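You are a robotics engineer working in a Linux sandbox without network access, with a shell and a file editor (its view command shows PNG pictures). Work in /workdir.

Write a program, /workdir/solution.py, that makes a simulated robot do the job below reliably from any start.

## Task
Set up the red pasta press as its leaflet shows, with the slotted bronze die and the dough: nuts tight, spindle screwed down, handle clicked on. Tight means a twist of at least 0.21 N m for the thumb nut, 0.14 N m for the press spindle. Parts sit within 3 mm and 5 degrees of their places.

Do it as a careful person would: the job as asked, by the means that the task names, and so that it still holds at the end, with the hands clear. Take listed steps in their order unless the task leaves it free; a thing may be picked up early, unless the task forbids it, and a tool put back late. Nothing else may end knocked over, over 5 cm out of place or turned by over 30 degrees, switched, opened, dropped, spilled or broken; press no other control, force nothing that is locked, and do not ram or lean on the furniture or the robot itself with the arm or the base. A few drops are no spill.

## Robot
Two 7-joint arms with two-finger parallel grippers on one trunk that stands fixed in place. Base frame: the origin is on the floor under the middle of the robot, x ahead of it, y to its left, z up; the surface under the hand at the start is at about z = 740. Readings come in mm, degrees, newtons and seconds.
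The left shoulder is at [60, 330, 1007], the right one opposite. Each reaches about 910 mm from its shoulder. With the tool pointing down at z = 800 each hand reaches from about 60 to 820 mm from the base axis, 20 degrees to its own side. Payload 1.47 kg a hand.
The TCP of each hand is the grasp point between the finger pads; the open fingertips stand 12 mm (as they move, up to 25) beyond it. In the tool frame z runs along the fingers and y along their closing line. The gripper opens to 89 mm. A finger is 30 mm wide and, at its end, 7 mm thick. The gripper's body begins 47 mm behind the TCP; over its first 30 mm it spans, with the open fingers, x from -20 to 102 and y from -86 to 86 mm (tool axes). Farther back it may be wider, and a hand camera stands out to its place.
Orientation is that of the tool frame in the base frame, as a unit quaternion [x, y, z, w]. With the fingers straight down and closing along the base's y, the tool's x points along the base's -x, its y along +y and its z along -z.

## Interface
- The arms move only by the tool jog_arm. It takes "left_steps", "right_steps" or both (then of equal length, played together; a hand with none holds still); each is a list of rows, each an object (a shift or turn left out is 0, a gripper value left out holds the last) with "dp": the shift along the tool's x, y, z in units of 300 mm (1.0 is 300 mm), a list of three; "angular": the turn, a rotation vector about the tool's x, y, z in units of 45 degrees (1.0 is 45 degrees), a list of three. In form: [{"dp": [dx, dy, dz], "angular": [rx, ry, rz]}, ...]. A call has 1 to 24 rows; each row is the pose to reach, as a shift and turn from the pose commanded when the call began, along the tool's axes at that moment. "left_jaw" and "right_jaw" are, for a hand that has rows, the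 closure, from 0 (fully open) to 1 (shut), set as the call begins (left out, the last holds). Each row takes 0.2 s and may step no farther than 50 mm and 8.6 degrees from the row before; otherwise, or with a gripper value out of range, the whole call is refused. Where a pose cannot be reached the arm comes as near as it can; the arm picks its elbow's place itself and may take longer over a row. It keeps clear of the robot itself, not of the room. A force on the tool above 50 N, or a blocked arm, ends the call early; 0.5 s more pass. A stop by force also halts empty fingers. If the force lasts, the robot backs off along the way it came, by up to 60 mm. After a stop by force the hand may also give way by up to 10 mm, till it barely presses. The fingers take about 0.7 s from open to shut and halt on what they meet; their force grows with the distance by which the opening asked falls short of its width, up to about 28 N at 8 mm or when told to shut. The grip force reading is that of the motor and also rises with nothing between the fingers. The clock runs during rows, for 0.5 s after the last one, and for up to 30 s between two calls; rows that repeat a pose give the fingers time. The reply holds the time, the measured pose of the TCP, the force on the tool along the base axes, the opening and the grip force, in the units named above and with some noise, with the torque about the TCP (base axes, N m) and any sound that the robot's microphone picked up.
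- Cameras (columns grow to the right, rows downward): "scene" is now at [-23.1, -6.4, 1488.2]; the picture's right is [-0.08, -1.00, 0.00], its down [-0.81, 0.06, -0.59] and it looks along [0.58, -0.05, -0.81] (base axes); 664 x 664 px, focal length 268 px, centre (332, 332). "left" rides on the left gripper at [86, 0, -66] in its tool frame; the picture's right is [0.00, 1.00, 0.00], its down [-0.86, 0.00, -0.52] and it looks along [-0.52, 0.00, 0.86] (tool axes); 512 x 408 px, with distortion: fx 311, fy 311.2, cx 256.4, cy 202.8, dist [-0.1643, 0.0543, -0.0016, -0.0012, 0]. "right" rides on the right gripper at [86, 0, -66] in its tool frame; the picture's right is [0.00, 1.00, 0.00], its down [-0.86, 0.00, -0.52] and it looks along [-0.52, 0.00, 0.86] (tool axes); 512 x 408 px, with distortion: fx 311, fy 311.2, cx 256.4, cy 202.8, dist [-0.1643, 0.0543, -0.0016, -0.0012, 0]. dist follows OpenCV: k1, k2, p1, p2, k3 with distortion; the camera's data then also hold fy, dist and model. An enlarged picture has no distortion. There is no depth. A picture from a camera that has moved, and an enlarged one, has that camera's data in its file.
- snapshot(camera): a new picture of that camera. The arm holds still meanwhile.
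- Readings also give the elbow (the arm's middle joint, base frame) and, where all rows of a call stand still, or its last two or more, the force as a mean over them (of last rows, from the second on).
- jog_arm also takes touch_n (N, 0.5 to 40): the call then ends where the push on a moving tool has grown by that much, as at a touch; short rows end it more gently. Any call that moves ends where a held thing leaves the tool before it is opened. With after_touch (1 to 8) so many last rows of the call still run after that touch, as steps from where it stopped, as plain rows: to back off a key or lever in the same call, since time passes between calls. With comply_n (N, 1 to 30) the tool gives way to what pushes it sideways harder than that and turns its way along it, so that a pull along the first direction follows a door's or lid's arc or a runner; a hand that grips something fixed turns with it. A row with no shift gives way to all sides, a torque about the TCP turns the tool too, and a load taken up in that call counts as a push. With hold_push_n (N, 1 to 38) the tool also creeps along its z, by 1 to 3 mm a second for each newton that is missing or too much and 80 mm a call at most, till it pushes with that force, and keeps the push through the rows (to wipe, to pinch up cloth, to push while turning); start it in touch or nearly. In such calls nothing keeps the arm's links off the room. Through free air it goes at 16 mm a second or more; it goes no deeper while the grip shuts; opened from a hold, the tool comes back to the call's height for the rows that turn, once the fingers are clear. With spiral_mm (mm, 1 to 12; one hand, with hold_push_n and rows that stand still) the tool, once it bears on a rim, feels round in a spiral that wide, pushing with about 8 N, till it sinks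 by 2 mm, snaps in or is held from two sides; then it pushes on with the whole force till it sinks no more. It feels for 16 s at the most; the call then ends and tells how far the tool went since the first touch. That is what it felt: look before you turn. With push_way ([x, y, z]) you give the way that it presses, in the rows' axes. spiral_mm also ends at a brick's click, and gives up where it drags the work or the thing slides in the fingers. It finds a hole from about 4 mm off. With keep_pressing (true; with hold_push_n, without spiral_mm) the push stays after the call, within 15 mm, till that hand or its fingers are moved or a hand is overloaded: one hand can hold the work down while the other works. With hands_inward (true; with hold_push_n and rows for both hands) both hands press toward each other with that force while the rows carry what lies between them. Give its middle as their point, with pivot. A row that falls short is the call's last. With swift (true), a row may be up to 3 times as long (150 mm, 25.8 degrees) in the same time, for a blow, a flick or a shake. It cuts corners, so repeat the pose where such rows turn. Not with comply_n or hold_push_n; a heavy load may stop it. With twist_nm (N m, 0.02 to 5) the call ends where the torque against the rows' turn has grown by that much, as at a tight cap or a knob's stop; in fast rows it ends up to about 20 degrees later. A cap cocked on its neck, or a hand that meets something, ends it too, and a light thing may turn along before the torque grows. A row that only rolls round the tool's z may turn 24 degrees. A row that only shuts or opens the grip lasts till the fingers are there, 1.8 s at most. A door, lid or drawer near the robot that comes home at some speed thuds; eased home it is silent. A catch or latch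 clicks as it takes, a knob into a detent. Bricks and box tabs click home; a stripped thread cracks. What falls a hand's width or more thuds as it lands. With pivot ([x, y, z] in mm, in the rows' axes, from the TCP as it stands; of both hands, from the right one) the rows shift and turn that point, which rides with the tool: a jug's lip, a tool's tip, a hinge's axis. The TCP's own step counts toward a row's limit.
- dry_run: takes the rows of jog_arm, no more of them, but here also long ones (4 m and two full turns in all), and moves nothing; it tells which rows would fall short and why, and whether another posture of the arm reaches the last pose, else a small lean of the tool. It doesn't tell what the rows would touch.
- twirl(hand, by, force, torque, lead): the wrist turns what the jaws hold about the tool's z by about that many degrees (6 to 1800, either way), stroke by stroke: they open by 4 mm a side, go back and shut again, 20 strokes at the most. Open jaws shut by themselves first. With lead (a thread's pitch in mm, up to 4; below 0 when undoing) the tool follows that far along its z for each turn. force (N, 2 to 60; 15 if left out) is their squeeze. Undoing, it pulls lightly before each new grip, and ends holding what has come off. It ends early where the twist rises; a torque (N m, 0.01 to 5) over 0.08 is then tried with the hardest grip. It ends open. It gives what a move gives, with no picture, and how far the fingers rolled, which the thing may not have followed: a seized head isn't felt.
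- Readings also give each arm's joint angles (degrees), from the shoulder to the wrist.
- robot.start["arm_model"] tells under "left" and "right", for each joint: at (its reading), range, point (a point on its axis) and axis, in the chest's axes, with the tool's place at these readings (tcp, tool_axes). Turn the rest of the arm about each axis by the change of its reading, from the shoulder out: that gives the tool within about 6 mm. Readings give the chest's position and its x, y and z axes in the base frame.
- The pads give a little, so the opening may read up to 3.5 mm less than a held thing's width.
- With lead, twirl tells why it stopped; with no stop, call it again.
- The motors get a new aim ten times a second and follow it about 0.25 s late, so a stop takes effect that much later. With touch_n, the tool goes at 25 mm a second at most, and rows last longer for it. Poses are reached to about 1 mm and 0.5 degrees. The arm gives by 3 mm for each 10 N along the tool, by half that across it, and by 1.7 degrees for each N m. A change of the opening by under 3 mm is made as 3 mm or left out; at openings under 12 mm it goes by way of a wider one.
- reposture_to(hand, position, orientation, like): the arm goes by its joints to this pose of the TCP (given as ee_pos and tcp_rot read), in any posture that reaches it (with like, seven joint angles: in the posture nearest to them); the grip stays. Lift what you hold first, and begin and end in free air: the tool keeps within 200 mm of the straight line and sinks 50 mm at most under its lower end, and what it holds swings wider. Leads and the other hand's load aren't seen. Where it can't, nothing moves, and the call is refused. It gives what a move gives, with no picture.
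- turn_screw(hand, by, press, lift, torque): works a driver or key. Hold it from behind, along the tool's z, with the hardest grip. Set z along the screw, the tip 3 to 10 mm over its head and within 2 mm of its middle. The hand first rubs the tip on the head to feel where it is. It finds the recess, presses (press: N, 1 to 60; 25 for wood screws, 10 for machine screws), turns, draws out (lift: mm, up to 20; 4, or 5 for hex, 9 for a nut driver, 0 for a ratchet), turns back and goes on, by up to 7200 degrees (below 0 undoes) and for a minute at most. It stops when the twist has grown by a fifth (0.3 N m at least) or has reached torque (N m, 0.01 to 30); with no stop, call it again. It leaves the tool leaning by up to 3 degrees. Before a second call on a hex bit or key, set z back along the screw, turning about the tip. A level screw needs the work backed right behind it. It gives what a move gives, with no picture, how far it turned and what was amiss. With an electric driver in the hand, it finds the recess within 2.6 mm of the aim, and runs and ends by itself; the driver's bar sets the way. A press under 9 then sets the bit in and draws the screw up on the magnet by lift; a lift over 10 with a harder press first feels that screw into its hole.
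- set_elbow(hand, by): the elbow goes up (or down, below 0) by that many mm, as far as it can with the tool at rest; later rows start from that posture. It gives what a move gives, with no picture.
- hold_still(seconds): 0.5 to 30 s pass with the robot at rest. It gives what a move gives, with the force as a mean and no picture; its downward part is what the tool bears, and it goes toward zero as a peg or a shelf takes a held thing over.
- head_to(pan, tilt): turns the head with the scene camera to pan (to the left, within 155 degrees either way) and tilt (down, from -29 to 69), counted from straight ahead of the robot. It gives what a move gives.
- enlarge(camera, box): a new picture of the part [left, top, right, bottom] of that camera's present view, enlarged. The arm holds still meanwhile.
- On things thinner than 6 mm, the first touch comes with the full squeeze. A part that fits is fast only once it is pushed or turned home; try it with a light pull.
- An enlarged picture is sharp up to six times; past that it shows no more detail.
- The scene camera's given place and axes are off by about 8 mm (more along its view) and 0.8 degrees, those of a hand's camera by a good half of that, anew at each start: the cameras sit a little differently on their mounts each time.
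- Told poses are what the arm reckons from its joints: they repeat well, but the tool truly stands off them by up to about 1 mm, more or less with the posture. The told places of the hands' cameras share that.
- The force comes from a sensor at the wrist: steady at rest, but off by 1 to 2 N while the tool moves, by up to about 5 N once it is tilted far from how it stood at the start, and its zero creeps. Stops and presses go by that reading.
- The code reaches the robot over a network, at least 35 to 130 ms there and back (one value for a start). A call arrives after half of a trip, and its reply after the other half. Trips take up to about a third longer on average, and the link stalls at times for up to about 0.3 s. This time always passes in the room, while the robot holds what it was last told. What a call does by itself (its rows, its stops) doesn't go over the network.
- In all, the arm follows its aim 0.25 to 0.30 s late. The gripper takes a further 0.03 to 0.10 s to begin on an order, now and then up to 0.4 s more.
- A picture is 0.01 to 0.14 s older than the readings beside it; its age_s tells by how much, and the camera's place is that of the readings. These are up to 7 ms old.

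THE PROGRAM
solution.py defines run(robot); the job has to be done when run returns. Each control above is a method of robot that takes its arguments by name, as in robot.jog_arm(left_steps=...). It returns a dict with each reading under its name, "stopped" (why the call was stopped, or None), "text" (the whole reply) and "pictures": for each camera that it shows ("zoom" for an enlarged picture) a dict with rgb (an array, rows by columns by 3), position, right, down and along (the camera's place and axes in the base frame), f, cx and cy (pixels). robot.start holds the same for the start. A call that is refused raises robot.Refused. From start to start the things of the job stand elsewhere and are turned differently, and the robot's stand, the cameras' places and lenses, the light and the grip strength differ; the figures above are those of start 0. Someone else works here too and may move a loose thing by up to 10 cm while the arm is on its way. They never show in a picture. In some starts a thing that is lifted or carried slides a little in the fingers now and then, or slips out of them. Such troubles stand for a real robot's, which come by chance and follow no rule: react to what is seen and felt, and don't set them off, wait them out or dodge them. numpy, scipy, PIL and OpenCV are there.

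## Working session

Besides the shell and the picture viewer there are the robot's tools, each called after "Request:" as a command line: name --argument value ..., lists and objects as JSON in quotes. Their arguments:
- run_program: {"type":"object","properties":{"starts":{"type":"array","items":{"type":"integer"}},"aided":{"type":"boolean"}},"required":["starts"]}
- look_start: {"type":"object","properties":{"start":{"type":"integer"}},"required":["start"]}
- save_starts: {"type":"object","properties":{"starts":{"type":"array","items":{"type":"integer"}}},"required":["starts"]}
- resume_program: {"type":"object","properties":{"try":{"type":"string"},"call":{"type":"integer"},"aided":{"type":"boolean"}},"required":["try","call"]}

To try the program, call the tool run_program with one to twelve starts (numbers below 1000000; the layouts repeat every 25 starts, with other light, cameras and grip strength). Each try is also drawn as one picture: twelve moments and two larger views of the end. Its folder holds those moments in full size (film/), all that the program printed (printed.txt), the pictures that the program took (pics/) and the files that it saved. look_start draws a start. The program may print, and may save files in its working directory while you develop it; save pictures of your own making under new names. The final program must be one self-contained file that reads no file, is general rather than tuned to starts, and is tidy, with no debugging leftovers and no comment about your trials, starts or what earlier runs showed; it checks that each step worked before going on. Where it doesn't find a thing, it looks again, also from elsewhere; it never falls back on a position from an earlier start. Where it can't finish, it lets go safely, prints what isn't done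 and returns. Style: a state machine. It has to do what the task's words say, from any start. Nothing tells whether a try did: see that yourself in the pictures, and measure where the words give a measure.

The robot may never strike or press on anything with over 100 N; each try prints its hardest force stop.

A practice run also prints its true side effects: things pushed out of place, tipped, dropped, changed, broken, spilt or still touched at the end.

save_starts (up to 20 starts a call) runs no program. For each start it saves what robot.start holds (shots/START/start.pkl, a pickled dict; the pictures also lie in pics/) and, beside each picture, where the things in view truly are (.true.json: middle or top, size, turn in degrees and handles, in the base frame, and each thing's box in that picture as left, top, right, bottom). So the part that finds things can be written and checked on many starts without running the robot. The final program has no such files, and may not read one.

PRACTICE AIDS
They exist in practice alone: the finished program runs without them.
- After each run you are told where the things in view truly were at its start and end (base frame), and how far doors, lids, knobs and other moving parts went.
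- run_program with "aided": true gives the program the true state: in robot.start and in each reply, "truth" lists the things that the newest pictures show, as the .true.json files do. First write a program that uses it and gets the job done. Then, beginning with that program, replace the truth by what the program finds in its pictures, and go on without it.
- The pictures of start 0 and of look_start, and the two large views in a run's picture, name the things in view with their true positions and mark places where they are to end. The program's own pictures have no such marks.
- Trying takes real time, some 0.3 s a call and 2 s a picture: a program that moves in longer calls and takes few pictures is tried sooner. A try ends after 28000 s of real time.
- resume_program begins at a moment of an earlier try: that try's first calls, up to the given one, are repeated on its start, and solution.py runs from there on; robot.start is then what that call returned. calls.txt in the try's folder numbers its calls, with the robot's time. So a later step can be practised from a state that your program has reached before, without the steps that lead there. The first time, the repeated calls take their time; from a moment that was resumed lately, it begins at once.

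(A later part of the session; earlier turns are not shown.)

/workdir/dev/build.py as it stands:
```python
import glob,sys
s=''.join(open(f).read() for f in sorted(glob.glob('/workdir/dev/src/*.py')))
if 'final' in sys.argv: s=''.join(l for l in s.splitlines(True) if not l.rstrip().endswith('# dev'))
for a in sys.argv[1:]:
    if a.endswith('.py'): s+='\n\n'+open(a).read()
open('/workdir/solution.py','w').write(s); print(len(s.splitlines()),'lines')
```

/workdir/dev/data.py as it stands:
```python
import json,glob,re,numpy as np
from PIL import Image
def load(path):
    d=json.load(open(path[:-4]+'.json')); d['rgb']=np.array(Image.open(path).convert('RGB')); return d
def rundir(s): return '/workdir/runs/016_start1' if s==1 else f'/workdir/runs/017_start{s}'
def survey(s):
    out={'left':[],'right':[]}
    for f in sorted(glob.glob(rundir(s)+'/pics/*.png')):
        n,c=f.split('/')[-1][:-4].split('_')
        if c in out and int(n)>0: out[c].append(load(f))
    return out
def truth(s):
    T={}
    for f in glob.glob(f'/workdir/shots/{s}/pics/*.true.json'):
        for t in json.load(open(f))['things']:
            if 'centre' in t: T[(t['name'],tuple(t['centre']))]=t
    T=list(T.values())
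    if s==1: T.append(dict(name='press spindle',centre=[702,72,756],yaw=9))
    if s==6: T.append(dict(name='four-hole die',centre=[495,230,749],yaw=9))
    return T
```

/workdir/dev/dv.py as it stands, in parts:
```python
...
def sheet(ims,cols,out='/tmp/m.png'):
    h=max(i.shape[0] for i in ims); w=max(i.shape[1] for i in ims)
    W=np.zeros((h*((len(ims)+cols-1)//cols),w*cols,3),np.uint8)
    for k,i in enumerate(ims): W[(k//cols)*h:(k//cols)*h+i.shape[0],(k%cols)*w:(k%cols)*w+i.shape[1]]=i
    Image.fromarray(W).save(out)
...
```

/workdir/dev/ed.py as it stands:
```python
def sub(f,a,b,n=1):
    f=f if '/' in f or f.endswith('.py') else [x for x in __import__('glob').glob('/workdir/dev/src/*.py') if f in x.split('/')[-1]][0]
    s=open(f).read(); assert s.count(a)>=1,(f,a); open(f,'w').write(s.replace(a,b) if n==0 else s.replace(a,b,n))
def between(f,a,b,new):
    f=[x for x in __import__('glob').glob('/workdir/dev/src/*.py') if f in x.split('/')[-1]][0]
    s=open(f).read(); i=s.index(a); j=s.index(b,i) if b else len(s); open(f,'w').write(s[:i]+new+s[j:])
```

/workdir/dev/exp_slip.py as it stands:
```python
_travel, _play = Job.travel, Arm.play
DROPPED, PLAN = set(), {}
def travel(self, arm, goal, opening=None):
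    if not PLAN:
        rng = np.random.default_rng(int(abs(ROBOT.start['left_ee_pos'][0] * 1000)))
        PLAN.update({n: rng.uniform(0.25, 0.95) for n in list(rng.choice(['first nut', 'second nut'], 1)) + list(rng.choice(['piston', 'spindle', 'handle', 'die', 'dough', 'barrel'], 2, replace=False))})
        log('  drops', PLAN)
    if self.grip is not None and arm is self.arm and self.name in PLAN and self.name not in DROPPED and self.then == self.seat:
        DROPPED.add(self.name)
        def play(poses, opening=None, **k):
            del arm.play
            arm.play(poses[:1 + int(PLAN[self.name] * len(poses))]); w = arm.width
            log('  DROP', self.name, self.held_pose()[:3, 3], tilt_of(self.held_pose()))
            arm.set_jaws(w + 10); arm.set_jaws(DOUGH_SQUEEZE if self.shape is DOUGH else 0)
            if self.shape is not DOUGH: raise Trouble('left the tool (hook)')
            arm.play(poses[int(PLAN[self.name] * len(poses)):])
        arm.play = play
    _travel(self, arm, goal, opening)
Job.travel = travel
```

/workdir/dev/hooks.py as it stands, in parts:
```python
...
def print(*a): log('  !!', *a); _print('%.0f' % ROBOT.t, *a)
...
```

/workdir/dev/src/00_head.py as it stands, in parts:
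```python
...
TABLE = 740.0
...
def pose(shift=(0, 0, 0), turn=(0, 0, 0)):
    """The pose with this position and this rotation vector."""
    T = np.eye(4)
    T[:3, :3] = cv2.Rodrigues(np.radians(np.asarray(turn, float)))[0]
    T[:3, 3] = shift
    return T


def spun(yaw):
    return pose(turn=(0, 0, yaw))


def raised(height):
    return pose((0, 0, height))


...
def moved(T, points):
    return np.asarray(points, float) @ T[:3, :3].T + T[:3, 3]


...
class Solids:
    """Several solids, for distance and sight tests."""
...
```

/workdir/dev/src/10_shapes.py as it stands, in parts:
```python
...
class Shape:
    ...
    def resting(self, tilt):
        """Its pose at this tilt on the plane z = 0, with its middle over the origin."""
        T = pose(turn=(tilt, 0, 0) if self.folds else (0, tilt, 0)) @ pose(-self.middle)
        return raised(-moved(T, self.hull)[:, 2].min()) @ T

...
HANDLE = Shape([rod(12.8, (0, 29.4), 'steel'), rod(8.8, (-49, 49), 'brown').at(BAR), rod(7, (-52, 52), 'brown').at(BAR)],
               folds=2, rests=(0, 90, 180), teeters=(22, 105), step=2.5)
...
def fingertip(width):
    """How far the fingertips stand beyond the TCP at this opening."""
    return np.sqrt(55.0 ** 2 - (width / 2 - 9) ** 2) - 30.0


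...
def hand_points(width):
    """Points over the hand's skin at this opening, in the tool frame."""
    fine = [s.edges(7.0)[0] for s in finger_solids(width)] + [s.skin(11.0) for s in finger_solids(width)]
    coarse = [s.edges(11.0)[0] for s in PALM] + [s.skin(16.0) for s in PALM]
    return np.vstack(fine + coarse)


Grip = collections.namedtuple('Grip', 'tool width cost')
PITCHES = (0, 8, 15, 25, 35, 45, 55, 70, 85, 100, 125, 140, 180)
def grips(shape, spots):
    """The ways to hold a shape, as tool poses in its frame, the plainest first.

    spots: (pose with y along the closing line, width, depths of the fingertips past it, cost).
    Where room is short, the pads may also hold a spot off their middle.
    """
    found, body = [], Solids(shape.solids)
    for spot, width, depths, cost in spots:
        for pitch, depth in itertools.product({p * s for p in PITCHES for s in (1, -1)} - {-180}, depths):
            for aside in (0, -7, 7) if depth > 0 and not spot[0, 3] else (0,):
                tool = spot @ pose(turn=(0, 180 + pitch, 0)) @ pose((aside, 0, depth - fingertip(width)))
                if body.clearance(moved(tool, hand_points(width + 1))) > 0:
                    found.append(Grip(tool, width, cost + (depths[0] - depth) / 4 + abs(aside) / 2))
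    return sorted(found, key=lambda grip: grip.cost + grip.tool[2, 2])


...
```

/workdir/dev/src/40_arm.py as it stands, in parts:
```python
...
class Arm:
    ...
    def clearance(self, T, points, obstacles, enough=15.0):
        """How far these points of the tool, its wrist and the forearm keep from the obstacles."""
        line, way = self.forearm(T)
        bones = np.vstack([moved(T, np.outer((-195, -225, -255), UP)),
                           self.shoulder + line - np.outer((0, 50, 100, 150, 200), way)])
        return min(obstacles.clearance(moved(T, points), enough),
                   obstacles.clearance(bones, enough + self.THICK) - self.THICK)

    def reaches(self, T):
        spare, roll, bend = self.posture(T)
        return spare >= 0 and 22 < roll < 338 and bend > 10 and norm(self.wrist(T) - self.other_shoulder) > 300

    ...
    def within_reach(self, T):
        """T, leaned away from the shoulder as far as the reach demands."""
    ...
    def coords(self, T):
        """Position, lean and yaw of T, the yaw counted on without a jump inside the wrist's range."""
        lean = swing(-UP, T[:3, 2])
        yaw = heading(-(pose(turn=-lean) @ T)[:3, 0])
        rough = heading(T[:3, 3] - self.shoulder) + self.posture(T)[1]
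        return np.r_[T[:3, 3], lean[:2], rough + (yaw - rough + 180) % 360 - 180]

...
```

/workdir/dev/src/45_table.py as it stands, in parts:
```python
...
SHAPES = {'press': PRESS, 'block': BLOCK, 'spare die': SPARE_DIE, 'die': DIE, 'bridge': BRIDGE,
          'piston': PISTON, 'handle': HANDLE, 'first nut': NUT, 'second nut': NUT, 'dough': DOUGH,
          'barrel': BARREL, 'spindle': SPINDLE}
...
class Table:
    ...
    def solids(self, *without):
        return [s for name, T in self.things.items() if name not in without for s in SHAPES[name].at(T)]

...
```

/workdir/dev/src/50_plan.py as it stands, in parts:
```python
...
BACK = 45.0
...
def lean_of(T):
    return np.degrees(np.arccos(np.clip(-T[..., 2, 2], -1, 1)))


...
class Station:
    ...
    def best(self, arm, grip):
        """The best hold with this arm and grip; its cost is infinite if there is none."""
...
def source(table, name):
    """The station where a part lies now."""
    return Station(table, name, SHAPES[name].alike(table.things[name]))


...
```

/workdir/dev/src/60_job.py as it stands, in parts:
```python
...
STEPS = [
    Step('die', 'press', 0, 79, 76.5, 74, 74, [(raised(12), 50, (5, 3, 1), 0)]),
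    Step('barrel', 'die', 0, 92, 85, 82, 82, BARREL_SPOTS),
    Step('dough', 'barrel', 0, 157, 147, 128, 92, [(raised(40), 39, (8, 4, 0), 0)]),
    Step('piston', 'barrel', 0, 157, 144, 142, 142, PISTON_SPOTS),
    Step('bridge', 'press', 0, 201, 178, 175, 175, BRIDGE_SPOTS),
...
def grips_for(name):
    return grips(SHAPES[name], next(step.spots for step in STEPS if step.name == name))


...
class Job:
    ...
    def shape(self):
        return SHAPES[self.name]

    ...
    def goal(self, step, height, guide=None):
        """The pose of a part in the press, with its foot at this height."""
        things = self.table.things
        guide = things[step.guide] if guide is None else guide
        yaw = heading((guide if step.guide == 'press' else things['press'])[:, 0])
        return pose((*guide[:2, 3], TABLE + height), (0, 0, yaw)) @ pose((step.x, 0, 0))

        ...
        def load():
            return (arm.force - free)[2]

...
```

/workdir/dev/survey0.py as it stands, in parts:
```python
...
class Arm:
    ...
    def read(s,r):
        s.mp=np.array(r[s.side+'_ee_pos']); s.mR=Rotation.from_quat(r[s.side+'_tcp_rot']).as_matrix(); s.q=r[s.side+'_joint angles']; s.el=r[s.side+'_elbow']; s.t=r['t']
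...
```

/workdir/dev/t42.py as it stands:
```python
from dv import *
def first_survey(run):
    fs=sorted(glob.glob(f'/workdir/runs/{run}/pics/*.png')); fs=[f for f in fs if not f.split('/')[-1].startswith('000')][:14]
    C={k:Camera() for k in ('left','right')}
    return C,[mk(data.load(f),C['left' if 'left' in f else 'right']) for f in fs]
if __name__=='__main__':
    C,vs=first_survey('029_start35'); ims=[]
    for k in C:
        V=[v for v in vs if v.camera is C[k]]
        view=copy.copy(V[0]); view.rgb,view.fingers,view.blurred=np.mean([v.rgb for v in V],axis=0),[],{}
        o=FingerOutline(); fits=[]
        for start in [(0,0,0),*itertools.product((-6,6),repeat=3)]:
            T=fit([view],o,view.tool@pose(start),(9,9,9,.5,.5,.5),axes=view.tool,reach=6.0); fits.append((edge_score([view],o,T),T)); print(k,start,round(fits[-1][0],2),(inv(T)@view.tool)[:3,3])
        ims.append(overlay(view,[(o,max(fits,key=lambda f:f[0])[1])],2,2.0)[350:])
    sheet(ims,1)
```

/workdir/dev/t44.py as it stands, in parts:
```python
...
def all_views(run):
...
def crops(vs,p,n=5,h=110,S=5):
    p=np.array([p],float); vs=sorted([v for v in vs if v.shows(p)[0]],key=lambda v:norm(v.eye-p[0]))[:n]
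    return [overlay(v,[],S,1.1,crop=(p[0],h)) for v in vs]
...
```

```bash
cd /workdir/dev; export OMP_NUM_THREADS=1; cat > t65.py <<'E'
from dv import *
def bite(shape,g):
    """largest inset from pad edge at which both pads bear"""
    body=Solids(shape.solids); best=-1
    for inset in np.arange(0,6.1,1):
        x,z=np.meshgrid(np.linspace(-15+inset,15-inset,21),fingertip(g.width)-np.arange(inset,40,1.0))
        ok=all(body.clearance(moved(g.tool,np.c_[x.ravel(),np.full(x.size,s*(g.width/2-2)),z.ravel()]))<0 for s in (1,-1))
        if ok: best=inset
        else: break
    return best
for st in STEPS:
    if st.name=='second nut': continue
    sh=SHAPES[st.name]; c=collections.defaultdict(collections.Counter)
    for g in grips_for(st.name): c[g.width][bite(sh,g)]+=1
    for w in c: print(st.name,w,sorted(c[w].items()))
E
python3 t65.py | sed 's/np.float64//g'
```

```text
die 50 [((6.0), 216)]
barrel 49 [((6.0), 128)]
barrel 58 [((6.0), 43)]
dough 39 [((5.0), 1), ((6.0), 167)]
piston 20 [((3.0), 1), ((4.0), 2), ((5.0), 9), ((6.0), 82)]
piston 41 [((5.0), 4), ((6.0), 140)]
bridge 28 [((5.0), 7), ((6.0), 652)]
bridge 14 [((6.0), 60)]
first nut 28 [((2.0), 2), ((3.0), 2), ((4.0), 3), ((5.0), 5), ((6.0), 372)]
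first nut 15 [((6.0), 144)]
spindle 28 [((6.0), 360)]
spindle 12 [((6.0), 64)]
spindle 76 [(-1, 44), ((0.0), 8), ((1.0), 12), ((2.0), 20), ((3.0), 16), ((4.0), 68), ((5.0), 12), ((6.0), 444)]
spindle 14 [(-1, 12), ((0.0), 8), ((1.0), 8), ((2.0), 4), ((3.0), 4), ((4.0), 4), ((5.0), 4), ((6.0), 60)]
spindle 32 [((4.0), 34), ((5.0), 64), ((6.0), 402)]
handle 26 [((3.0), 2), ((4.0), 1), ((5.0), 3), ((6.0), 244)]
handle 18 [((6.0), 322)]
```

```bash
cd /workdir/dev; export OMP_NUM_THREADS=1; PYTHONPATH=. python3 - <<'E'
from ed import *
sub('shapes','''Grip = collections.namedtuple''','''def pad_points(width):
    """For each pad, points that lie well within its edges and a little in front of it, in the tool frame."""
    return [[(x, side * (width / 2 - 2), fingertip(width) - z) for x in range(-11, 12, 2) for z in range(4, 40, 2)]
            for side in (1, -1)]


Grip = collections.namedtuple''')
sub('shapes',"""                if body.clearance(moved(tool, hand_points(width + 1))) > 0:
""","""                bears = all(body.clearance(moved(tool, pad)) < 0 for pad in pad_points(width))
                if bears and body.clearance(moved(tool, hand_points(width + 1))) > 0:
""")
E
time python3 t65.py | sed 's/np.float64//g' | grep 'spindle\|nut'; python3 t14.py 0 1 2 3 4 5 6 7 8 9 10 11 12 2>&1 | cut -c1-170
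```

```text
first nut 28 [((4.0), 3), ((5.0), 5), ((6.0), 372)]
first nut 15 [((6.0), 144)]
spindle 28 [((6.0), 360)]
spindle 12 [((6.0), 64)]
spindle 76 [((4.0), 68), ((5.0), 12), ((6.0), 444)]
spindle 14 [((4.0), 4), ((5.0), 4), ((6.0), 60)]
spindle 32 [((4.0), 34), ((5.0), 64), ((6.0), 396)]
== start 0
   plan spindle left put_down cost 0.0 0.96 0.34 w 28 44 44 [481.0, -188.0, 770.0, -4.0, -1.0, 109.0] [459.0, -15.0, 769.0, -3.0, -2.0, 120.0]
   plan spindle left seat cost 1.25 2.45 3.0 w 28 44 44 [465.0, -26.0, 771.0, 31.0, 18.0, 120.0] [627.0, 47.0, 997.0, -22.0, -39.0, 150.0]
   25s survey clearance 48
== start 1
   plan spindle left put_down cost 4.0 0.91 0.72 w 14 30 30 [714.0, 54.0, 787.0, 6.0, -3.0, 205.0] [352.0, 133.0, 787.0, -5.0, 9.0, 150.0]
   plan spindle right put_down cost 0.0 0.27 0.33 w 28 44 44 [341.0, 135.0, 769.0, -3.0, 2.0, 240.0] [433.0, -9.0, 769.0, -3.0, 2.0, 240.0]
   plan spindle left seat cost 1.25 2.55 3.0 w 28 44 44 [427.0, -20.0, 771.0, 31.0, -18.0, 60.0] [627.0, 47.0, 997.0, -23.0, -39.0, 150.0]
   63s survey clearance 49
== start 2
   plan spindle right put_down cost 0.0 0.3 0.32 w 28 44 44 [472.0, 41.0, 770.0, -3.0, 3.0, 221.0] [417.0, -3.0, 769.0, -3.0, 2.0, 240.0]
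   plan spindle left seat cost 1.25 2.55 3.0 w 28 44 44 [411.0, -14.0, 771.0, 31.0, -18.0, 60.0] [628.0, 98.0, 997.0, -23.0, -39.0, 150.0]
   plan handle right put_down cost 0.0 0.22 0.04 w 26 42 42 [690.0, -87.0, 795.0, -0.0, 0.0, 269.0] [426.0, 12.0, 769.0, -0.0, 0.0, 210.0]
   7s survey clearance 48
== start 3
   plan bridge left seat cost 4.31 3.58 1.27 w 28 44 44 [732.0, 159.0, 770.0, -15.0, 3.0, 77.0] [640.0, 137.0, 945.0, -15.0, -0.0, 90.0]
   plan spindle left seat cost 1.25 2.61 3.0 w 28 44 44 [525.0, -176.0, 771.0, 22.0, -28.0, 39.0] [628.0, 98.0, 997.0, -22.0, -39.0, 150.0]
   plan handle right put_down cost 0.0 0.78 0.58 w 26 42 42 [726.0, -71.0, 795.0, 8.0, 0.0, 270.0] [448.0, -1.0, 769.0, 4.0, -7.0, 210.0]
   9s survey clearance 48
== start 4
   plan die left seat cost 0.5 0.9 4.3 w 50 66 66 [676.0, 182.0, 771.0, 6.0, -5.0, 50.0] [691.0, -7.0, 845.0, -8.0, -0.0, 270.0]
   plan bridge right seat cost 1.0 1.14 1.92 w 28 44 44 [495.0, -66.0, 770.0, 1.0, -15.0, 184.0] [691.0, -16.0, 945.0, 15.0, 0.0, 270.0]
   plan spindle left put_down cost 0.0 0.44 0.3 w 28 44 44 [511.0, -171.0, 770.0, -4.0, -0.0, 93.0] [465.0, -9.0, 769.0, -2.0, -3.0, 150.0]
   plan spindle left seat cost 1.25 2.43 3.0 w 28 44 44 [476.0, -15.0, 771.0, 18.0, 31.0, 150.0] [677.0, -7.0, 997.0, -8.0, -44.0, 170.0]
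   plan handle right seat cost 1.5 1.96 2.17 w 26 42 42 [734.0, -207.0, 799.0, 24.0, -5.0, 258.0] [691.0, -19.0, 1010.0, 25.0, 0.0, 270.0]
   15s survey clearance 52
== start 5
   plan spindle right put_down cost 2.12 1.52 0.76 w 28 44 44 [717.0, -33.0, 777.0, 22.0, -0.0, 206.0] [352.0, 76.0, 778.0, 10.0, -5.0, 240.0]
   plan spindle right put_down cost 0.0 0.28 0.33 w 28 44 44 [355.0, 81.0, 769.0, -3.0, 2.0, 240.0] [441.0, -15.0, 769.0, -3.0, 2.0, 240.0]
   plan spindle left seat cost 1.25 2.56 3.0 w 28 44 44 [435.0, -26.0, 771.0, 31.0, -18.0, 60.0] [627.0, -54.0, 997.0, -15.0, -42.0, 160.0]
   33s survey clearance 49
== start 6
   plan die left seat cost 0.5 1.01 4.11 w 50 66 66 [719.0, 46.0, 771.0, 1.0, -8.0, 10.0] [640.0, 37.0, 845.0, 8.0, 0.0, 90.0]
   plan spindle left put_down cost 0.0 0.43 0.33 w 28 44 44 [364.0, 33.0, 770.0, 0.0, 4.0, 178.0] [441.0, 15.0, 769.0, 3.0, 2.0, 120.0]
   plan spindle right seat cost 1.25 2.56 3.0 w 28 44 44 [435.0, 26.0, 771.0, -31.0, -18.0, 300.0] [631.0, 29.0, 997.0, 35.0, -29.0, 230.0]
   13s survey clearance 49
== start 7
   plan spindle right seat cost 1.25 2.37 3.0 w 28 44 44 [459.0, -226.0, 771.0, -7.0, 35.0, 191.0] [627.0, -64.0, 997.0, 15.0, -42.0, 200.0]
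   4s survey clearance 49
== start 8
   plan spindle left put_down cost 3.0 0.74 0.62 w 14 30 30 [723.0, 71.0, 787.0, -10.0, 0.0, 191.0] [444.0, -12.0, 786.0, -7.0, 6.0, 150.0]
   plan spindle left seat cost 1.25 2.56 3.0 w 28 44 44 [435.0, -26.0, 771.0, 31.0, -18.0, 60.0] [626.0, 48.0, 997.0, -22.0, -39.0, 150.0]
   29s survey clearance 48
== start 9
   plan spindle left seat cost 2.12 3.14 7.83 w 28 35 44 [521.0, -183.0, 775.0, -2.0, -31.0, 136.0] [637.0, 59.0, 996.0, -54.0, -10.0, 280.0]
   9s survey clearance 49
== start 10
   plan spindle right put_down cost 0.75 0.98 0.34 w 28 44 44 [556.0, 42.0, 773.0, -3.0, -10.0, 229.0] [459.0, 15.0, 772.0, 3.0, -2.0, 240.0]
   plan spindle right seat cost 1.25 2.45 3.0 w 28 44 44 [465.0, 26.0, 771.0, -31.0, 18.0, 240.0] [631.0, 29.0, 997.0, 35.0, -29.0, 230.0]
   14s survey clearance 49
== start 11
   plan spindle left seat cost 2.12 2.62 3.0 w 28 44 44 [369.0, -4.0, 774.0, 33.0, -16.0, 48.0] [626.0, 48.0, 999.0, -22.0, -39.0, 150.0]
   3s survey clearance 49
== start 12
   plan spindle right seat cost 1.25 2.67 3.0 w 28 44 44 [529.0, 160.0, 771.0, 1.0, -35.0, 361.0] [632.0, 29.0, 997.0, 35.0, -29.0, 230.0]
   10s survey clearance 49
real	0m29.727s
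user	0m29.263s
sys	0m0.063s
```

```bash
cd /workdir/dev; python3 build.py hooks.py exp_slip.py; python3 -c "import ast;ast.parse(open('/workdir/solution.py').read())"
```

```text
1930 lines
```

Request:
run_program --starts '[103,105,109,110,111,112]'

```text
start 103: the program ran to its end; ended at 2004 s after 843 calls; force stops 0; side effects: none; picture: runs/038_start103/film.png
truly, at the start (base frame, mm): slotted bronze die middle [550.0, 180.0, 749.0], turned -171.0 degrees; press barrel middle [608.0, 279.0, 777.0], turned 163.0 degrees; pasta dough middle [440.0, 63.0, 765.0], turned 92.0 degrees; press piston middle [539.0, 58.0, 754.0], turned -32.0 degrees; press bridge middle [722.0, 113.0, 747.0], turned 77.0 degrees; thumb nut middle [585.0, -40.0, 773.0], turned 90.0 degrees; thumb nut middle [585.0, -100.0, 773.0], turned 90.0 degrees; press spindle middle [550.0, -158.0, 752.0], turned -5.0 degrees; press handle middle [725.0, -70.0, 781.0], turned -90.0 degrees; four-hole die middle [495.0, 280.0, 749.0], turned -90.0 degrees
truly, at the end (base frame, mm): press barrel middle [642.0, 90.0, 859.0], turned 112.0 degrees; press piston middle [642.0, 90.0, 896.0], turned -13.0 degrees; press bridge middle [640.0, 90.0, 922.0], turned 90.0 degrees; thumb nut middle [640.0, 35.0, 936.0], turned -34.0 degrees; thumb nut middle [640.0, 145.0, 936.0], turned 51.0 degrees; press spindle middle [640.0, 90.0, 948.0], turned 143.0 degrees; press handle middle [640.0, 90.0, 990.0], turned 91.0 degrees; smoked duck chunk middle [536.0, 426.0, 762.0], turned -103.0 degrees; smoked duck chunk middle [499.0, 374.0, 762.0], turned 87.0 degrees; small enamel pan middle [610.0, 600.0, 762.0], turned -90.0 degrees; smoked duck chunk middle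 [610.0, 426.0, 762.0], turned 104.0 degrees; smoked duck chunk middle [573.0, 374.0, 762.0], turned 77.0 degrees
117 die: stopped in row 10 (left hand): the held thing left the tool; the commanded pose is now the measured one
234 die: stopped in row 9 (left hand): the held thing left the tool; the commanded pose is now the measured one
395 barrel: left the tool (hook)
637 bridge: stopped in row 15 (left hand): the held thing left the tool; the commanded pose is now the measured one
749 bridge: stopped in row 7 (left hand): the held thing left the tool; the commanded pose is now the measured one
918 first nut: left the tool (hook)
2004 The press is set up.

start 105: the program ran to its end; ended at 1957 s after 845 calls; force stops 0; side effects: none; picture: runs/038_start105/film.png
truly, at the start (base frame, mm): slotted bronze die middle [387.0, -38.0, 749.0], turned -27.0 degrees; press barrel middle [709.0, 76.0, 777.0], turned -27.0 degrees; pasta dough middle [573.0, 97.0, 765.0], turned 24.0 degrees; press piston middle [493.0, -299.0, 754.0], turned -5.0 degrees; press bridge middle [512.0, -63.0, 747.0], turned -66.0 degrees; thumb nut middle [581.0, -214.0, 773.0], turned 78.0 degrees; thumb nut middle [568.0, -272.0, 773.0], turned 78.0 degrees; press spindle middle [734.0, -15.0, 752.0], turned -14.0 degrees; press handle middle [712.0, -273.0, 781.0], turned -102.0 degrees; four-hole die middle [495.0, 130.0, 749.0], turned -90.0 degrees; smoked duck chunk middle [499.0, 224.0, 762.0], turned 87.0 degrees; smoked duck chunk middle [573.0, 224.0, 762.0], turned 77.0 degrees; smoked duck chunk middle [536.0, 276.0, 762.0], turned -103.0 degrees; smoked duck chunk middle [610.0, 276.0, 762.0], turned 104.0 degrees; narrow walnut board middle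 [610.0, 250.0, 745.0], turned -90.0 degrees; halved shallot middle [647.0, 224.0, 760.0], turned 90.0 degrees
truly, at the end (base frame, mm): press barrel middle [642.0, -60.0, 859.0], turned -58.0 degrees; press piston middle [642.0, -60.0, 896.0], turned 14.0 degrees; press bridge middle [640.0, -60.0, 922.0], turned -90.0 degrees; thumb nut middle [640.0, -5.0, 936.0], turned 154.0 degrees; thumb nut middle [640.0, -115.0, 936.0], turned 18.0 degrees; press spindle middle [640.0, -60.0, 948.0], turned -171.0 degrees; press handle middle [640.0, -60.0, 990.0], turned 90.0 degrees; small enamel pan middle [610.0, 450.0, 762.0], turned -90.0 degrees
165 die: left the tool (hook)
494 first nut: left the tool (hook)
1488 handle: left the tool (hook)
1957 The press is set up.

start 109: the program ran to its end; ended at 2818 s after 1229 calls; force stops 0; side effects: pp spindle was dropped, not set down; pp nut1 was dropped, not set down; pp handle was dropped, not set down; picture: runs/038_start109/film.png
truly, at the start (base frame, mm): slotted bronze die middle [690.0, 152.0, 749.0], turned 119.0 degrees; press barrel middle [523.0, 142.0, 777.0], turned -6.0 degrees; pasta dough middle [613.0, 168.0, 765.0], turned 26.0 degrees; press piston middle [365.0, -18.0, 754.0], turned 43.0 degrees; press bridge middle [435.0, 54.0, 747.0], turned -6.0 degrees; thumb nut middle [579.0, -85.0, 773.0], turned 91.0 degrees; thumb nut middle [579.0, -145.0, 773.0], turned 91.0 degrees; press spindle middle [550.0, -196.0, 752.0], turned -35.0 degrees; press handle middle [719.0, -114.0, 781.0], turned -89.0 degrees; four-hole die middle [495.0, 230.0, 749.0], turned -90.0 degrees; smoked duck chunk middle [499.0, 324.0, 762.0], turned 87.0 degrees
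truly, at the end (base frame, mm): press barrel middle [640.0, 40.0, 859.0], turned 4.0 degrees; press piston middle [641.0, 40.0, 896.0], turned 63.0 degrees; press bridge middle [641.0, 39.0, 922.0], turned -90.0 degrees; thumb nut middle [640.0, 95.0, 936.0], turned 41.0 degrees; thumb nut middle [640.0, -15.0, 936.0], turned 39.0 degrees; press spindle middle [641.0, 39.0, 948.0], turned 106.0 degrees; press handle middle [721.0, -21.0, 759.0], turned -126.0 degrees; smoked duck chunk middle [536.0, 376.0, 762.0], turned -103.0 degrees; small enamel pan middle [610.0, 550.0, 762.0], turned -90.0 degrees; smoked duck chunk middle [499.0, 324.0, 762.0], turned 87.0 degrees
105 die: it is not where it was
721 second nut: left the tool (hook)
1179 spindle: left the tool (hook)
1564 handle: left the tool (hook)
1816 handle: it is not where it was
2061 handle: it is not where it was
2305 handle: it is not where it was
2557 handle: the fingers met something on the way in
2811 handle: the fingers met something on the way in
2818 Not done: handle

start 110: the program ran to its end; ended at 2670 s after 1158 calls; force stops 0; side effects: pp nut0 was dropped, not set down; pp handle was dropped, not set down; pp die was dropped, not set down; picture: runs/038_start110/film.png
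truly, at the start (base frame, mm): slotted bronze die middle [572.0, 182.0, 749.0], turned 131.0 degrees; press barrel middle [681.0, 173.0, 777.0], turned 74.0 degrees; pasta dough middle [416.0, 158.0, 765.0], turned -87.0 degrees; press piston middle [355.0, -76.0, 754.0], turned 79.0 degrees; press bridge middle [454.0, 3.0, 747.0], turned -55.0 degrees; thumb nut middle [535.0, -114.0, 773.0], turned 93.0 degrees; thumb nut middle [538.0, -174.0, 773.0], turned 93.0 degrees; press spindle middle [547.0, 27.0, 752.0], turned -173.0 degrees; press handle middle [677.0, -137.0, 781.0], turned -87.0 degrees; press parts block middle [607.0, -140.0, 758.0], turned -87.0 degrees; four-hole die middle [495.0, 230.0, 749.0], turned -90.0 degrees; smoked duck chunk middle [499.0, 324.0, 762.0], turned 87.0 degrees
truly, at the end (base frame, mm): press barrel middle [641.0, 39.0, 859.0], turned 34.0 degrees; press piston middle [642.0, 39.0, 896.0], turned 98.0 degrees; press bridge middle [639.0, 39.0, 922.0], turned -90.0 degrees; thumb nut middle [640.0, 95.0, 936.0], turned -148.0 degrees; thumb nut middle [640.0, -15.0, 936.0], turned 20.0 degrees; press spindle middle [639.0, 39.0, 948.0], turned 121.0 degrees; press handle middle [627.0, -68.0, 764.0], turned 54.0 degrees; smoked duck chunk middle [536.0, 376.0, 762.0], turned -103.0 degrees; small enamel pan middle [610.0, 550.0, 762.0], turned -90.0 degrees; smoked duck chunk middle [499.0, 324.0, 762.0], turned 87.0 degrees
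122 die: left the tool (hook)
434 first nut: left the tool (hook)
1405 handle: left the tool (hook)
1620 handle: no hand can get at it
1910 handle: the fingers met something on the way in
2163 handle: it is not where it was
2424 handle: the fingers met something on the way in
2635 handle: no hand can get at it
2670 Not done: handle

start 111: the program ran to its end; ended at 1881 s after 764 calls; force stops 0; side effects: none; picture: runs/038_start111/film.png
truly, at the start (base frame, mm): slotted bronze die middle [619.0, 223.0, 749.0], turned -134.0 degrees; press barrel middle [558.0, 129.0, 777.0], turned 112.0 degrees; pasta dough middle [506.0, -177.0, 765.0], turned 13.0 degrees; press piston middle [378.0, -113.0, 754.0], turned 107.0 degrees; press bridge middle [483.0, 58.0, 747.0], turned 87.0 degrees; thumb nut middle [582.0, -91.0, 773.0], turned 94.0 degrees; thumb nut middle [586.0, -151.0, 773.0], turned 94.0 degrees; press spindle middle [386.0, 26.0, 752.0], turned 98.0 degrees; press handle middle [724.0, -111.0, 781.0], turned -86.0 degrees
truly, at the end (base frame, mm): press barrel middle [641.0, 40.0, 859.0], turned 131.0 degrees; press piston middle [641.0, 40.0, 896.0], turned 126.0 degrees; press bridge middle [641.0, 40.0, 922.0], turned 90.0 degrees; thumb nut middle [640.0, -15.0, 936.0], turned 36.0 degrees; thumb nut middle [640.0, 95.0, 936.0], turned 74.0 degrees; press spindle middle [641.0, 40.0, 948.0], turned 170.0 degrees; press handle middle [731.0, 53.0, 755.0], turned 100.0 degrees; smoked duck chunk middle [536.0, 376.0, 762.0], turned -103.0 degrees; small enamel pan middle [610.0, 550.0, 762.0], turned -90.0 degrees; smoked duck chunk middle [499.0, 324.0, 762.0], turned 87.0 degrees
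221 dough: it has slipped out of the fingers
478 first nut: left the tool (hook)
1396 handle: left the tool (hook)
1466 handle: no hand can get at it
1560 handle: no hand can get at it
1655 handle: no hand can get at it
1750 handle: no hand can get at it
1846 handle: no hand can get at it
1881 Not done: handle

start 112: the program ran to its end; ended at 2081 s after 839 calls; force stops 0; side effects: pp spindle was dropped, not set down; pp nut0 was dropped, not set down; pp piston was dropped, not set down; picture: runs/038_start112/film.png
truly, at the start (base frame, mm): slotted bronze die middle [619.0, 251.0, 749.0], turned -170.0 degrees; press barrel middle [705.0, 241.0, 777.0], turned 29.0 degrees; pasta dough middle [537.0, 84.0, 765.0], turned 56.0 degrees; press piston middle [416.0, -26.0, 754.0], turned -179.0 degrees; press bridge middle [493.0, -65.0, 747.0], turned -87.0 degrees; thumb nut middle [558.0, -103.0, 773.0], turned 97.0 degrees; thumb nut middle [566.0, -162.0, 773.0], turned 97.0 degrees; press spindle middle [560.0, 160.0, 752.0], turned -80.0 degrees; press handle middle [701.0, -115.0, 781.0], turned -83.0 degrees; four-hole die middle [495.0, 230.0, 749.0], turned -90.0 degrees; smoked duck chunk middle [499.0, 324.0, 762.0], turned 87.0 degrees; smoked duck chunk middle [573.0, 324.0, 762.0], turned 77.0 degrees; smoked duck chunk middle [536.0, 376.0, 762.0], turned -103.0 degrees
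truly, at the end (base frame, mm): press barrel middle [640.0, 40.0, 859.0], turned 38.0 degrees; press piston middle [640.0, 40.0, 896.0], turned -163.0 degrees; press bridge middle [641.0, 39.0, 922.0], turned -90.0 degrees; thumb nut middle [640.0, -15.0, 936.0], turned -26.0 degrees; thumb nut middle [640.0, 95.0, 936.0], turned 54.0 degrees; press spindle middle [641.0, 39.0, 948.0], turned 89.0 degrees; press handle middle [641.0, 39.0, 990.0], turned -90.0 degrees; smoked duck chunk middle [536.0, 376.0, 762.0], turned -103.0 degrees; small enamel pan middle [610.0, 550.0, 762.0], turned -90.0 degrees; smoked duck chunk middle [499.0, 324.0, 762.0], turned 87.0 degrees
234 piston: left the tool (hook)
432 first nut: left the tool (hook)
539 first nut: it is not where it was
1641 spindle: left the tool (hook)
2081 The press is set up.
```

```bash
cd /workdir/dev; export OMP_NUM_THREADS=1; for s in 109 110 111; do echo "== $s"; sed 's/\.0\([], ]\)/\1/g; s/, /,/g' ../runs/038_start$s/log.txt | cut -c1-170 | grep -v 'stroke\|pull\|untwist\|found \(block\|spare\)\|in press\|recover\|make_room\|choose' | awk '/DROP handle/{p=1} p' | head -32; done; cat > t66.py <<'E'
from t44 import *
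def survey_after(run,t):
    """the 14 views of the first survey after robot time t"""
    C,_=all_views(run)
    fs=sorted(glob.glob(f'/workdir/runs/{run}/pics/*.png'),key=lambda f:int(f.split('/')[-1].split('_')[0]))[3:]
    ts=[float(l.split()[1]) for l in open(f'/workdir/runs/{run}/calls.txt') if l.split()[-1] in('snapshot','enlarge')]
    assert len(ts)==len(fs),(len(ts),len(fs))
    fs=[f for f,x in zip(fs,ts) if x>t][:14]
    return C,[mk(data.load(f),C['left' if 'left' in f else 'right']) for f in fs]
CASES=(('038_start109',1564,(721,-21,759)),('038_start110',1405,(627,-68,764)),('038_start111',1396,(731,53,755)))
if __name__=='__main__':
    ims=[]
    for run,t,p in CASES:
        C,vs=survey_after(run,t); ims+=crops(vs,p,6,130,3)
    sheet(ims,6)
E
python3 t66.py
```

```text
== 109
  DROP handle [682.68,-40.71,1023.92] 2.23
  !! handle: left the tool (hook)
1564.8 survey handle  [call 685]
  found handle 0.07 [481.69,347.24,754.7] [-0,-0,-1] 0.07 [0.04,0.05,0.08,0.04]
1630.9 search handle  [call 719]
  found handle 0.1 [523.05,706.58,754.7] [0,-0,-1] 0.1 [0.06,0.06,0.1,0.1]
   plan handle left put_down cost 0 0.14 0.03 w 26 42 42 [523,707,774,-0,-0,179] [450,-0,774,0,0,150]
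1773.8 fetch handle  [call 788]
   look 0.07 [5.97,-0.39,-0] [0,-0,1.38]
   rival 0.03 0.37 0.0
  !! handle: it is not where it was
1817.6 survey handle  [call 794]
  found handle 0.08 [757.11,70.11,752.71] [1,-0.01,0] 0.08 [0.01,0.07,0.07,0.07]
1879.3 search handle  [call 826]
  found handle 0.09 [571.2,711.08,752.71] [0,-1,-0] 0.09 [0.05,0.09,0.08,0.04]
   plan handle left put_down cost 4.97 1.38 3.69 w 18 34 34 [539,699,772,20,0,180] [482,-14,777,48,-0,0]
2020.3 fetch handle  [call 894]
   look 0.07 [-6.22,0.21,0] [0,0,0.54]
   rival 0.02 0.29 90.0
  !! handle: it is not where it was
2062.2 survey handle  [call 900]
  found handle 0.07 [683.6,-52.03,754.7] [0,-0,-1] 0.07 [0.07,0.04,0.07,0.05]
2125.2 search handle  [call 933]
  found handle 0.08 [523.11,706.13,754.7] [0,0,-1] 0.08 [0.05,0.06,0.11,0.04]
   plan handle left put_down cost 1.1 0.14 0.03 w 26 42 42 [523,706,774,0,-0,178] [450,-0,774,0,0,150]
2266.6 fetch handle  [call 1001]
   look 0.06 [6.11,-0.34,0] [0,0,0.75]
   rival 0.04 0.65 0.0
  !! handle: it is not where it was
2306.7 survey handle  [call 1006]
  found handle 0.07 [480.35,346.01,754.7] [-0,0,-1] 0.07 [0.04,0.06,0.08,0]
2368.8 search handle  [call 1038]
== 110
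  DROP handle [658.36,-55.02,1022.9] 0.03
  !! handle: left the tool (hook)
1406 survey handle  [call 622]
  found handle 0.07 [477.74,346.32,754.7] [-0,0,-1] 0.07 [0.04,0.05,0.08,0.08]
1473.9 search handle  [call 656]
  found handle 0.09 [728.94,11.09,752.71] [1,-0.02,0] 0.09 [0.02,0,0.06,0.08]
  !! handle: no hand can get at it
1651.5 survey handle  [call 726]
  found handle 0.09 [728.8,38.01,752.71] [1,-0.03,0] 0.09 [0.02,0,0,0]
1717 search handle  [call 759]
  found handle 0.08 [572.3,710.05,752.71] [-0,-1,-0] 0.08 [0.05,0.07,0.08,0.06]
   plan handle left put_down cost 4.45 1.88 3.69 w 18 34 34 [540,698,772,20,-0,180] [482,-14,777,48,-0,-0]
1862 fetch handle  [call 827]
   look 0.09 [-4.6,-3.72,-0] [-0,-0,-0.13]
   rival 0.05 0.55 90.0
   bump 520.07 676.78 760.77 19.31 [0.2,-0.1,0.5] [-0.01,0.04,0.01] [535.1,687.7,790.7]
  !! handle: the fingers met something on the way in
1911.1 survey handle  [call 837]
  found handle 0.08 [728.68,26.1,752.71] [1,-0.02,0] 0.08 [0.01,0,0.05,0]
1974.3 search handle  [call 869]
  found handle 0.09 [521,705.01,754.7] [-0,0,-1] 0.09 [0.06,0.06,0.09,0.08]
   plan handle left put_down cost 4.38 1.16 0.07 w 26 42 42 [521,705,789,0,0,267] [450,-0,789,0,0,120]
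2119.5 fetch handle  [call 937]
   look 0.07 [1.01,0.77,0] [-0,0,1.32]
   rival 0.08 1.02 0.0
  !! handle: it is not where it was
2164.6 survey handle  [call 944]
  found handle 0.08 [729.13,30.99,752.71] [1,-0.03,0] 0.08 [0.01,0,0.08,0.08]
2230.8 search handle  [call 977]
  found handle 0.09 [569.03,710,752.71] [-0,-1,-0] 0.09 [0.05,0.08,0,0]
   plan handle left put_down cost 4.79 2.51 3.47 w 18 34 34 [601,696,774,22,-0,180] [418,-15,779,46,-0,-0]
2377.7 fetch handle  [call 1045]
== 111
  DROP handle [705.08,-73.15,1023.7] 4.74
  !! handle: left the tool (hook)
1397.2 survey handle  [call 593]
  found handle 0.21 [731.28,53.46,754.7] [0,0,-1] 0.21 [0.11,0.21,0.08,0.08]
1465.6 search handle  [call 628]
  !! handle: no hand can get at it
1496.9 survey handle  [call 629]
  found handle 0.2 [731.25,53.47,754.7] [0,0,-1] 0.2 [0.09,0.21,0.08,0.1]
1559.7 search handle  [call 661]
  !! handle: no hand can get at it
1591 survey handle  [call 662]
  found handle 0.21 [731.19,53.42,754.7] [0,0,-1] 0.21 [0.1,0.21,0.08,0.1]
1654.8 search handle  [call 695]
  !! handle: no hand can get at it
1686.1 survey handle  [call 696]
  found handle 0.2 [731.26,53.44,754.7] [0,0,-1] 0.2 [0.12,0.21,0.13,0.08]
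1750.5 search handle  [call 728]
  !! handle: no hand can get at it
1781.8 survey handle  [call 729]
  found handle 0.2 [731.25,53.64,754.7] [0,0,-1] 0.2 [0.09,0.2,0.1,0.1]
1845.8 search handle  [call 762]
  !! handle: no hand can get at it
1845.8 give_up handle  [call 762]
  !! Not done: handle
  fingers 0.43
  fingers 0.46
  fingers 0.43
  fingers 0.36
  fingers 0.41
  fingers 0.42
```

View /tmp/m.png

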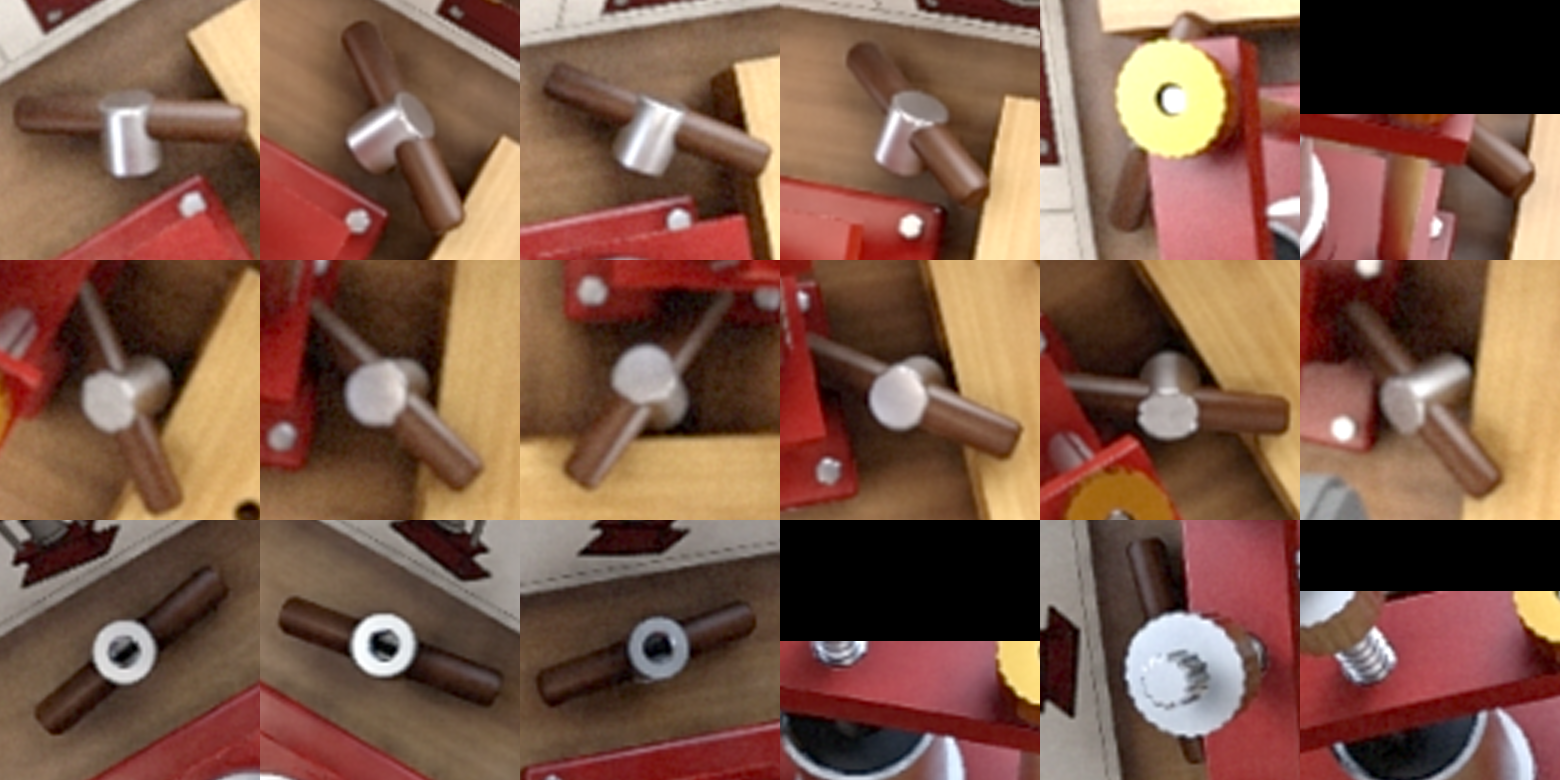

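```bash
cd /workdir/dev; export OMP_NUM_THREADS=1; cat > t67.py <<'E'
from t14 import *
J=load(11); k=8
for st in STEPS[:k]: J.table.things[st.name]=J.goal(st,st.home,J.table.things['press'])
J.done=k
print(J.table.fixed[1].place, J.table.fixed[1].half)
for yaw in (100,80):
    T=pose((731.3,53.5,TABLE))@spun(yaw)@HANDLE.resting(180); J.table.things['handle']=T
    S=source(J.table,'handle'); why=collections.Counter(); best=[]
    for g in grips_for('handle'):
        for arm in J.arms:
            for P in S.poses:
                tool=P@g.tool
                if lean_of(tool)>60: continue
                if not(arm.reaches(tool) and arm.reaches(raised(20)@tool)): why['reach']+=1; continue
                wide=hand_points(g.width+7); shut=hand_points(g.width)
                c=[round(arm.clearance(tool,wide,Solids(o),15),1) for o in ([J.table.fixed[0]],[J.table.fixed[1]],J.table.solids('handle'))]
                way=[(arm.within_reach(tool @ raised(-back)), wide) for back in (10, 25, BACK)]+[(arm.within_reach(raised(up) @ tool), shut) for up in (12, 30, 60)]
                r=[round(arm.clearance(X,p,S.obstacles,10),1) for X,p in way]
                best.append((min(c+r),arm.side,g.width,round(lean_of(tool)),arm.coords(tool).round(),c,r))
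    print(why)
    for b in sorted(best,key=lambda b:-b[0])[:8]: print(*b)
E
python3 t67.py | sed 's/np.float64//g'
```

```text
[[  0.87   0.     0.5  918.04]
 [ -0.     1.    -0.    36.63]
 [ -0.5   -0.     0.87 803.13]
 [  0.     0.     0.     1.  ]] [100. 800. 220.]
Counter({'reach': 410})
-1.7 left 18 40 [723. 100. 767. -39.  -7. 100.] [(-1.7), (15.0), (1.1)] [(0.4), (8.4), (10.0), (-0.3), (8.4), (10.0)]
-1.7 left 18 40 [723. 100. 767. -39.  -7. 280.] [(-1.7), (15.0), (1.1)] [(0.4), (8.4), (10.0), (-0.3), (8.4), (10.0)]
-3.2 left 18 40 [723.  98. 765. -39.  -7. 100.] [(-3.2), (15.0), (0.3)] [(0.6), (7.1), (10.0), (-1.6), (6.5), (10.0)]
-3.2 left 18 40 [723.  98. 765. -39.  -7. 280.] [(-3.2), (15.0), (0.3)] [(0.6), (7.1), (10.0), (-1.6), (6.5), (10.0)]
-3.7 left 18 0 [726.  85. 772.   0.  -0. 100.] [(7.5), (15.0), (-3.7)] [(0.9), (10.0), (10.0), (4.6), (10.0), (10.0)]
-3.7 left 18 0 [726.  85. 772.  -0.  -0. 280.] [(7.5), (15.0), (-3.7)] [(0.9), (10.0), (10.0), (4.6), (10.0), (10.0)]
-5.2 left 26 40 [730.  63. 779. -39.  -7. 280.] [(11.0), (15.0), (-5.2)] [(-5.2), (0.2), (10.0), (-1.1), (10.0), (10.0)]
-5.2 left 26 40 [730.  63. 779. -39.  -7. 100.] [(11.0), (15.0), (-5.2)] [(-5.2), (0.2), (10.0), (-1.1), (10.0), (10.0)]
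Counter({'reach': 386})
-1.1 left 26 40 [734.  68. 775. -39.   7. 260.] [(6.5), (-0.4), (-1.1)] [(2.4), (6.7), (10.0), (5.4), (10.0), (10.0)]
-1.1 left 26 40 [734.  68. 775. -39.   7.  80.] [(6.5), (-0.4), (-1.1)] [(2.4), (6.7), (10.0), (5.4), (10.0), (10.0)]
-1.1 left 26 40 [733.  63. 779. -39.   7. 260.] [(11.0), (2.6), (-1.1)] [(4.6), (9.7), (10.0), (6.6), (10.0), (10.0)]
-1.1 left 26 40 [733.  63. 779. -39.   7.  80.] [(11.0), (2.6), (-1.1)] [(4.6), (9.7), (10.0), (6.6), (10.0), (10.0)]
-2.1 left 26 40 [734.  66. 773. -39.   7. 260.] [(4.2), (-1.2), (-2.1)] [(1.6), (5.9), (10.0), (3.5), (10.0), (10.0)]
-2.1 left 26 40 [734.  66. 773. -39.   7.  80.] [(4.2), (-1.2), (-2.1)] [(1.6), (5.9), (10.0), (3.5), (10.0), (10.0)]
-2.1 left 26 40 [733.  61. 777. -39.   7. 260.] [(8.7), (1.8), (-2.1)] [(2.6), (8.9), (10.0), (4.9), (10.0), (10.0)]
-2.1 left 26 40 [733.  61. 777. -39.   7.  80.] [(8.7), (1.8), (-2.1)] [(2.6), (8.9), (10.0), (4.9), (10.0), (10.0)]
```

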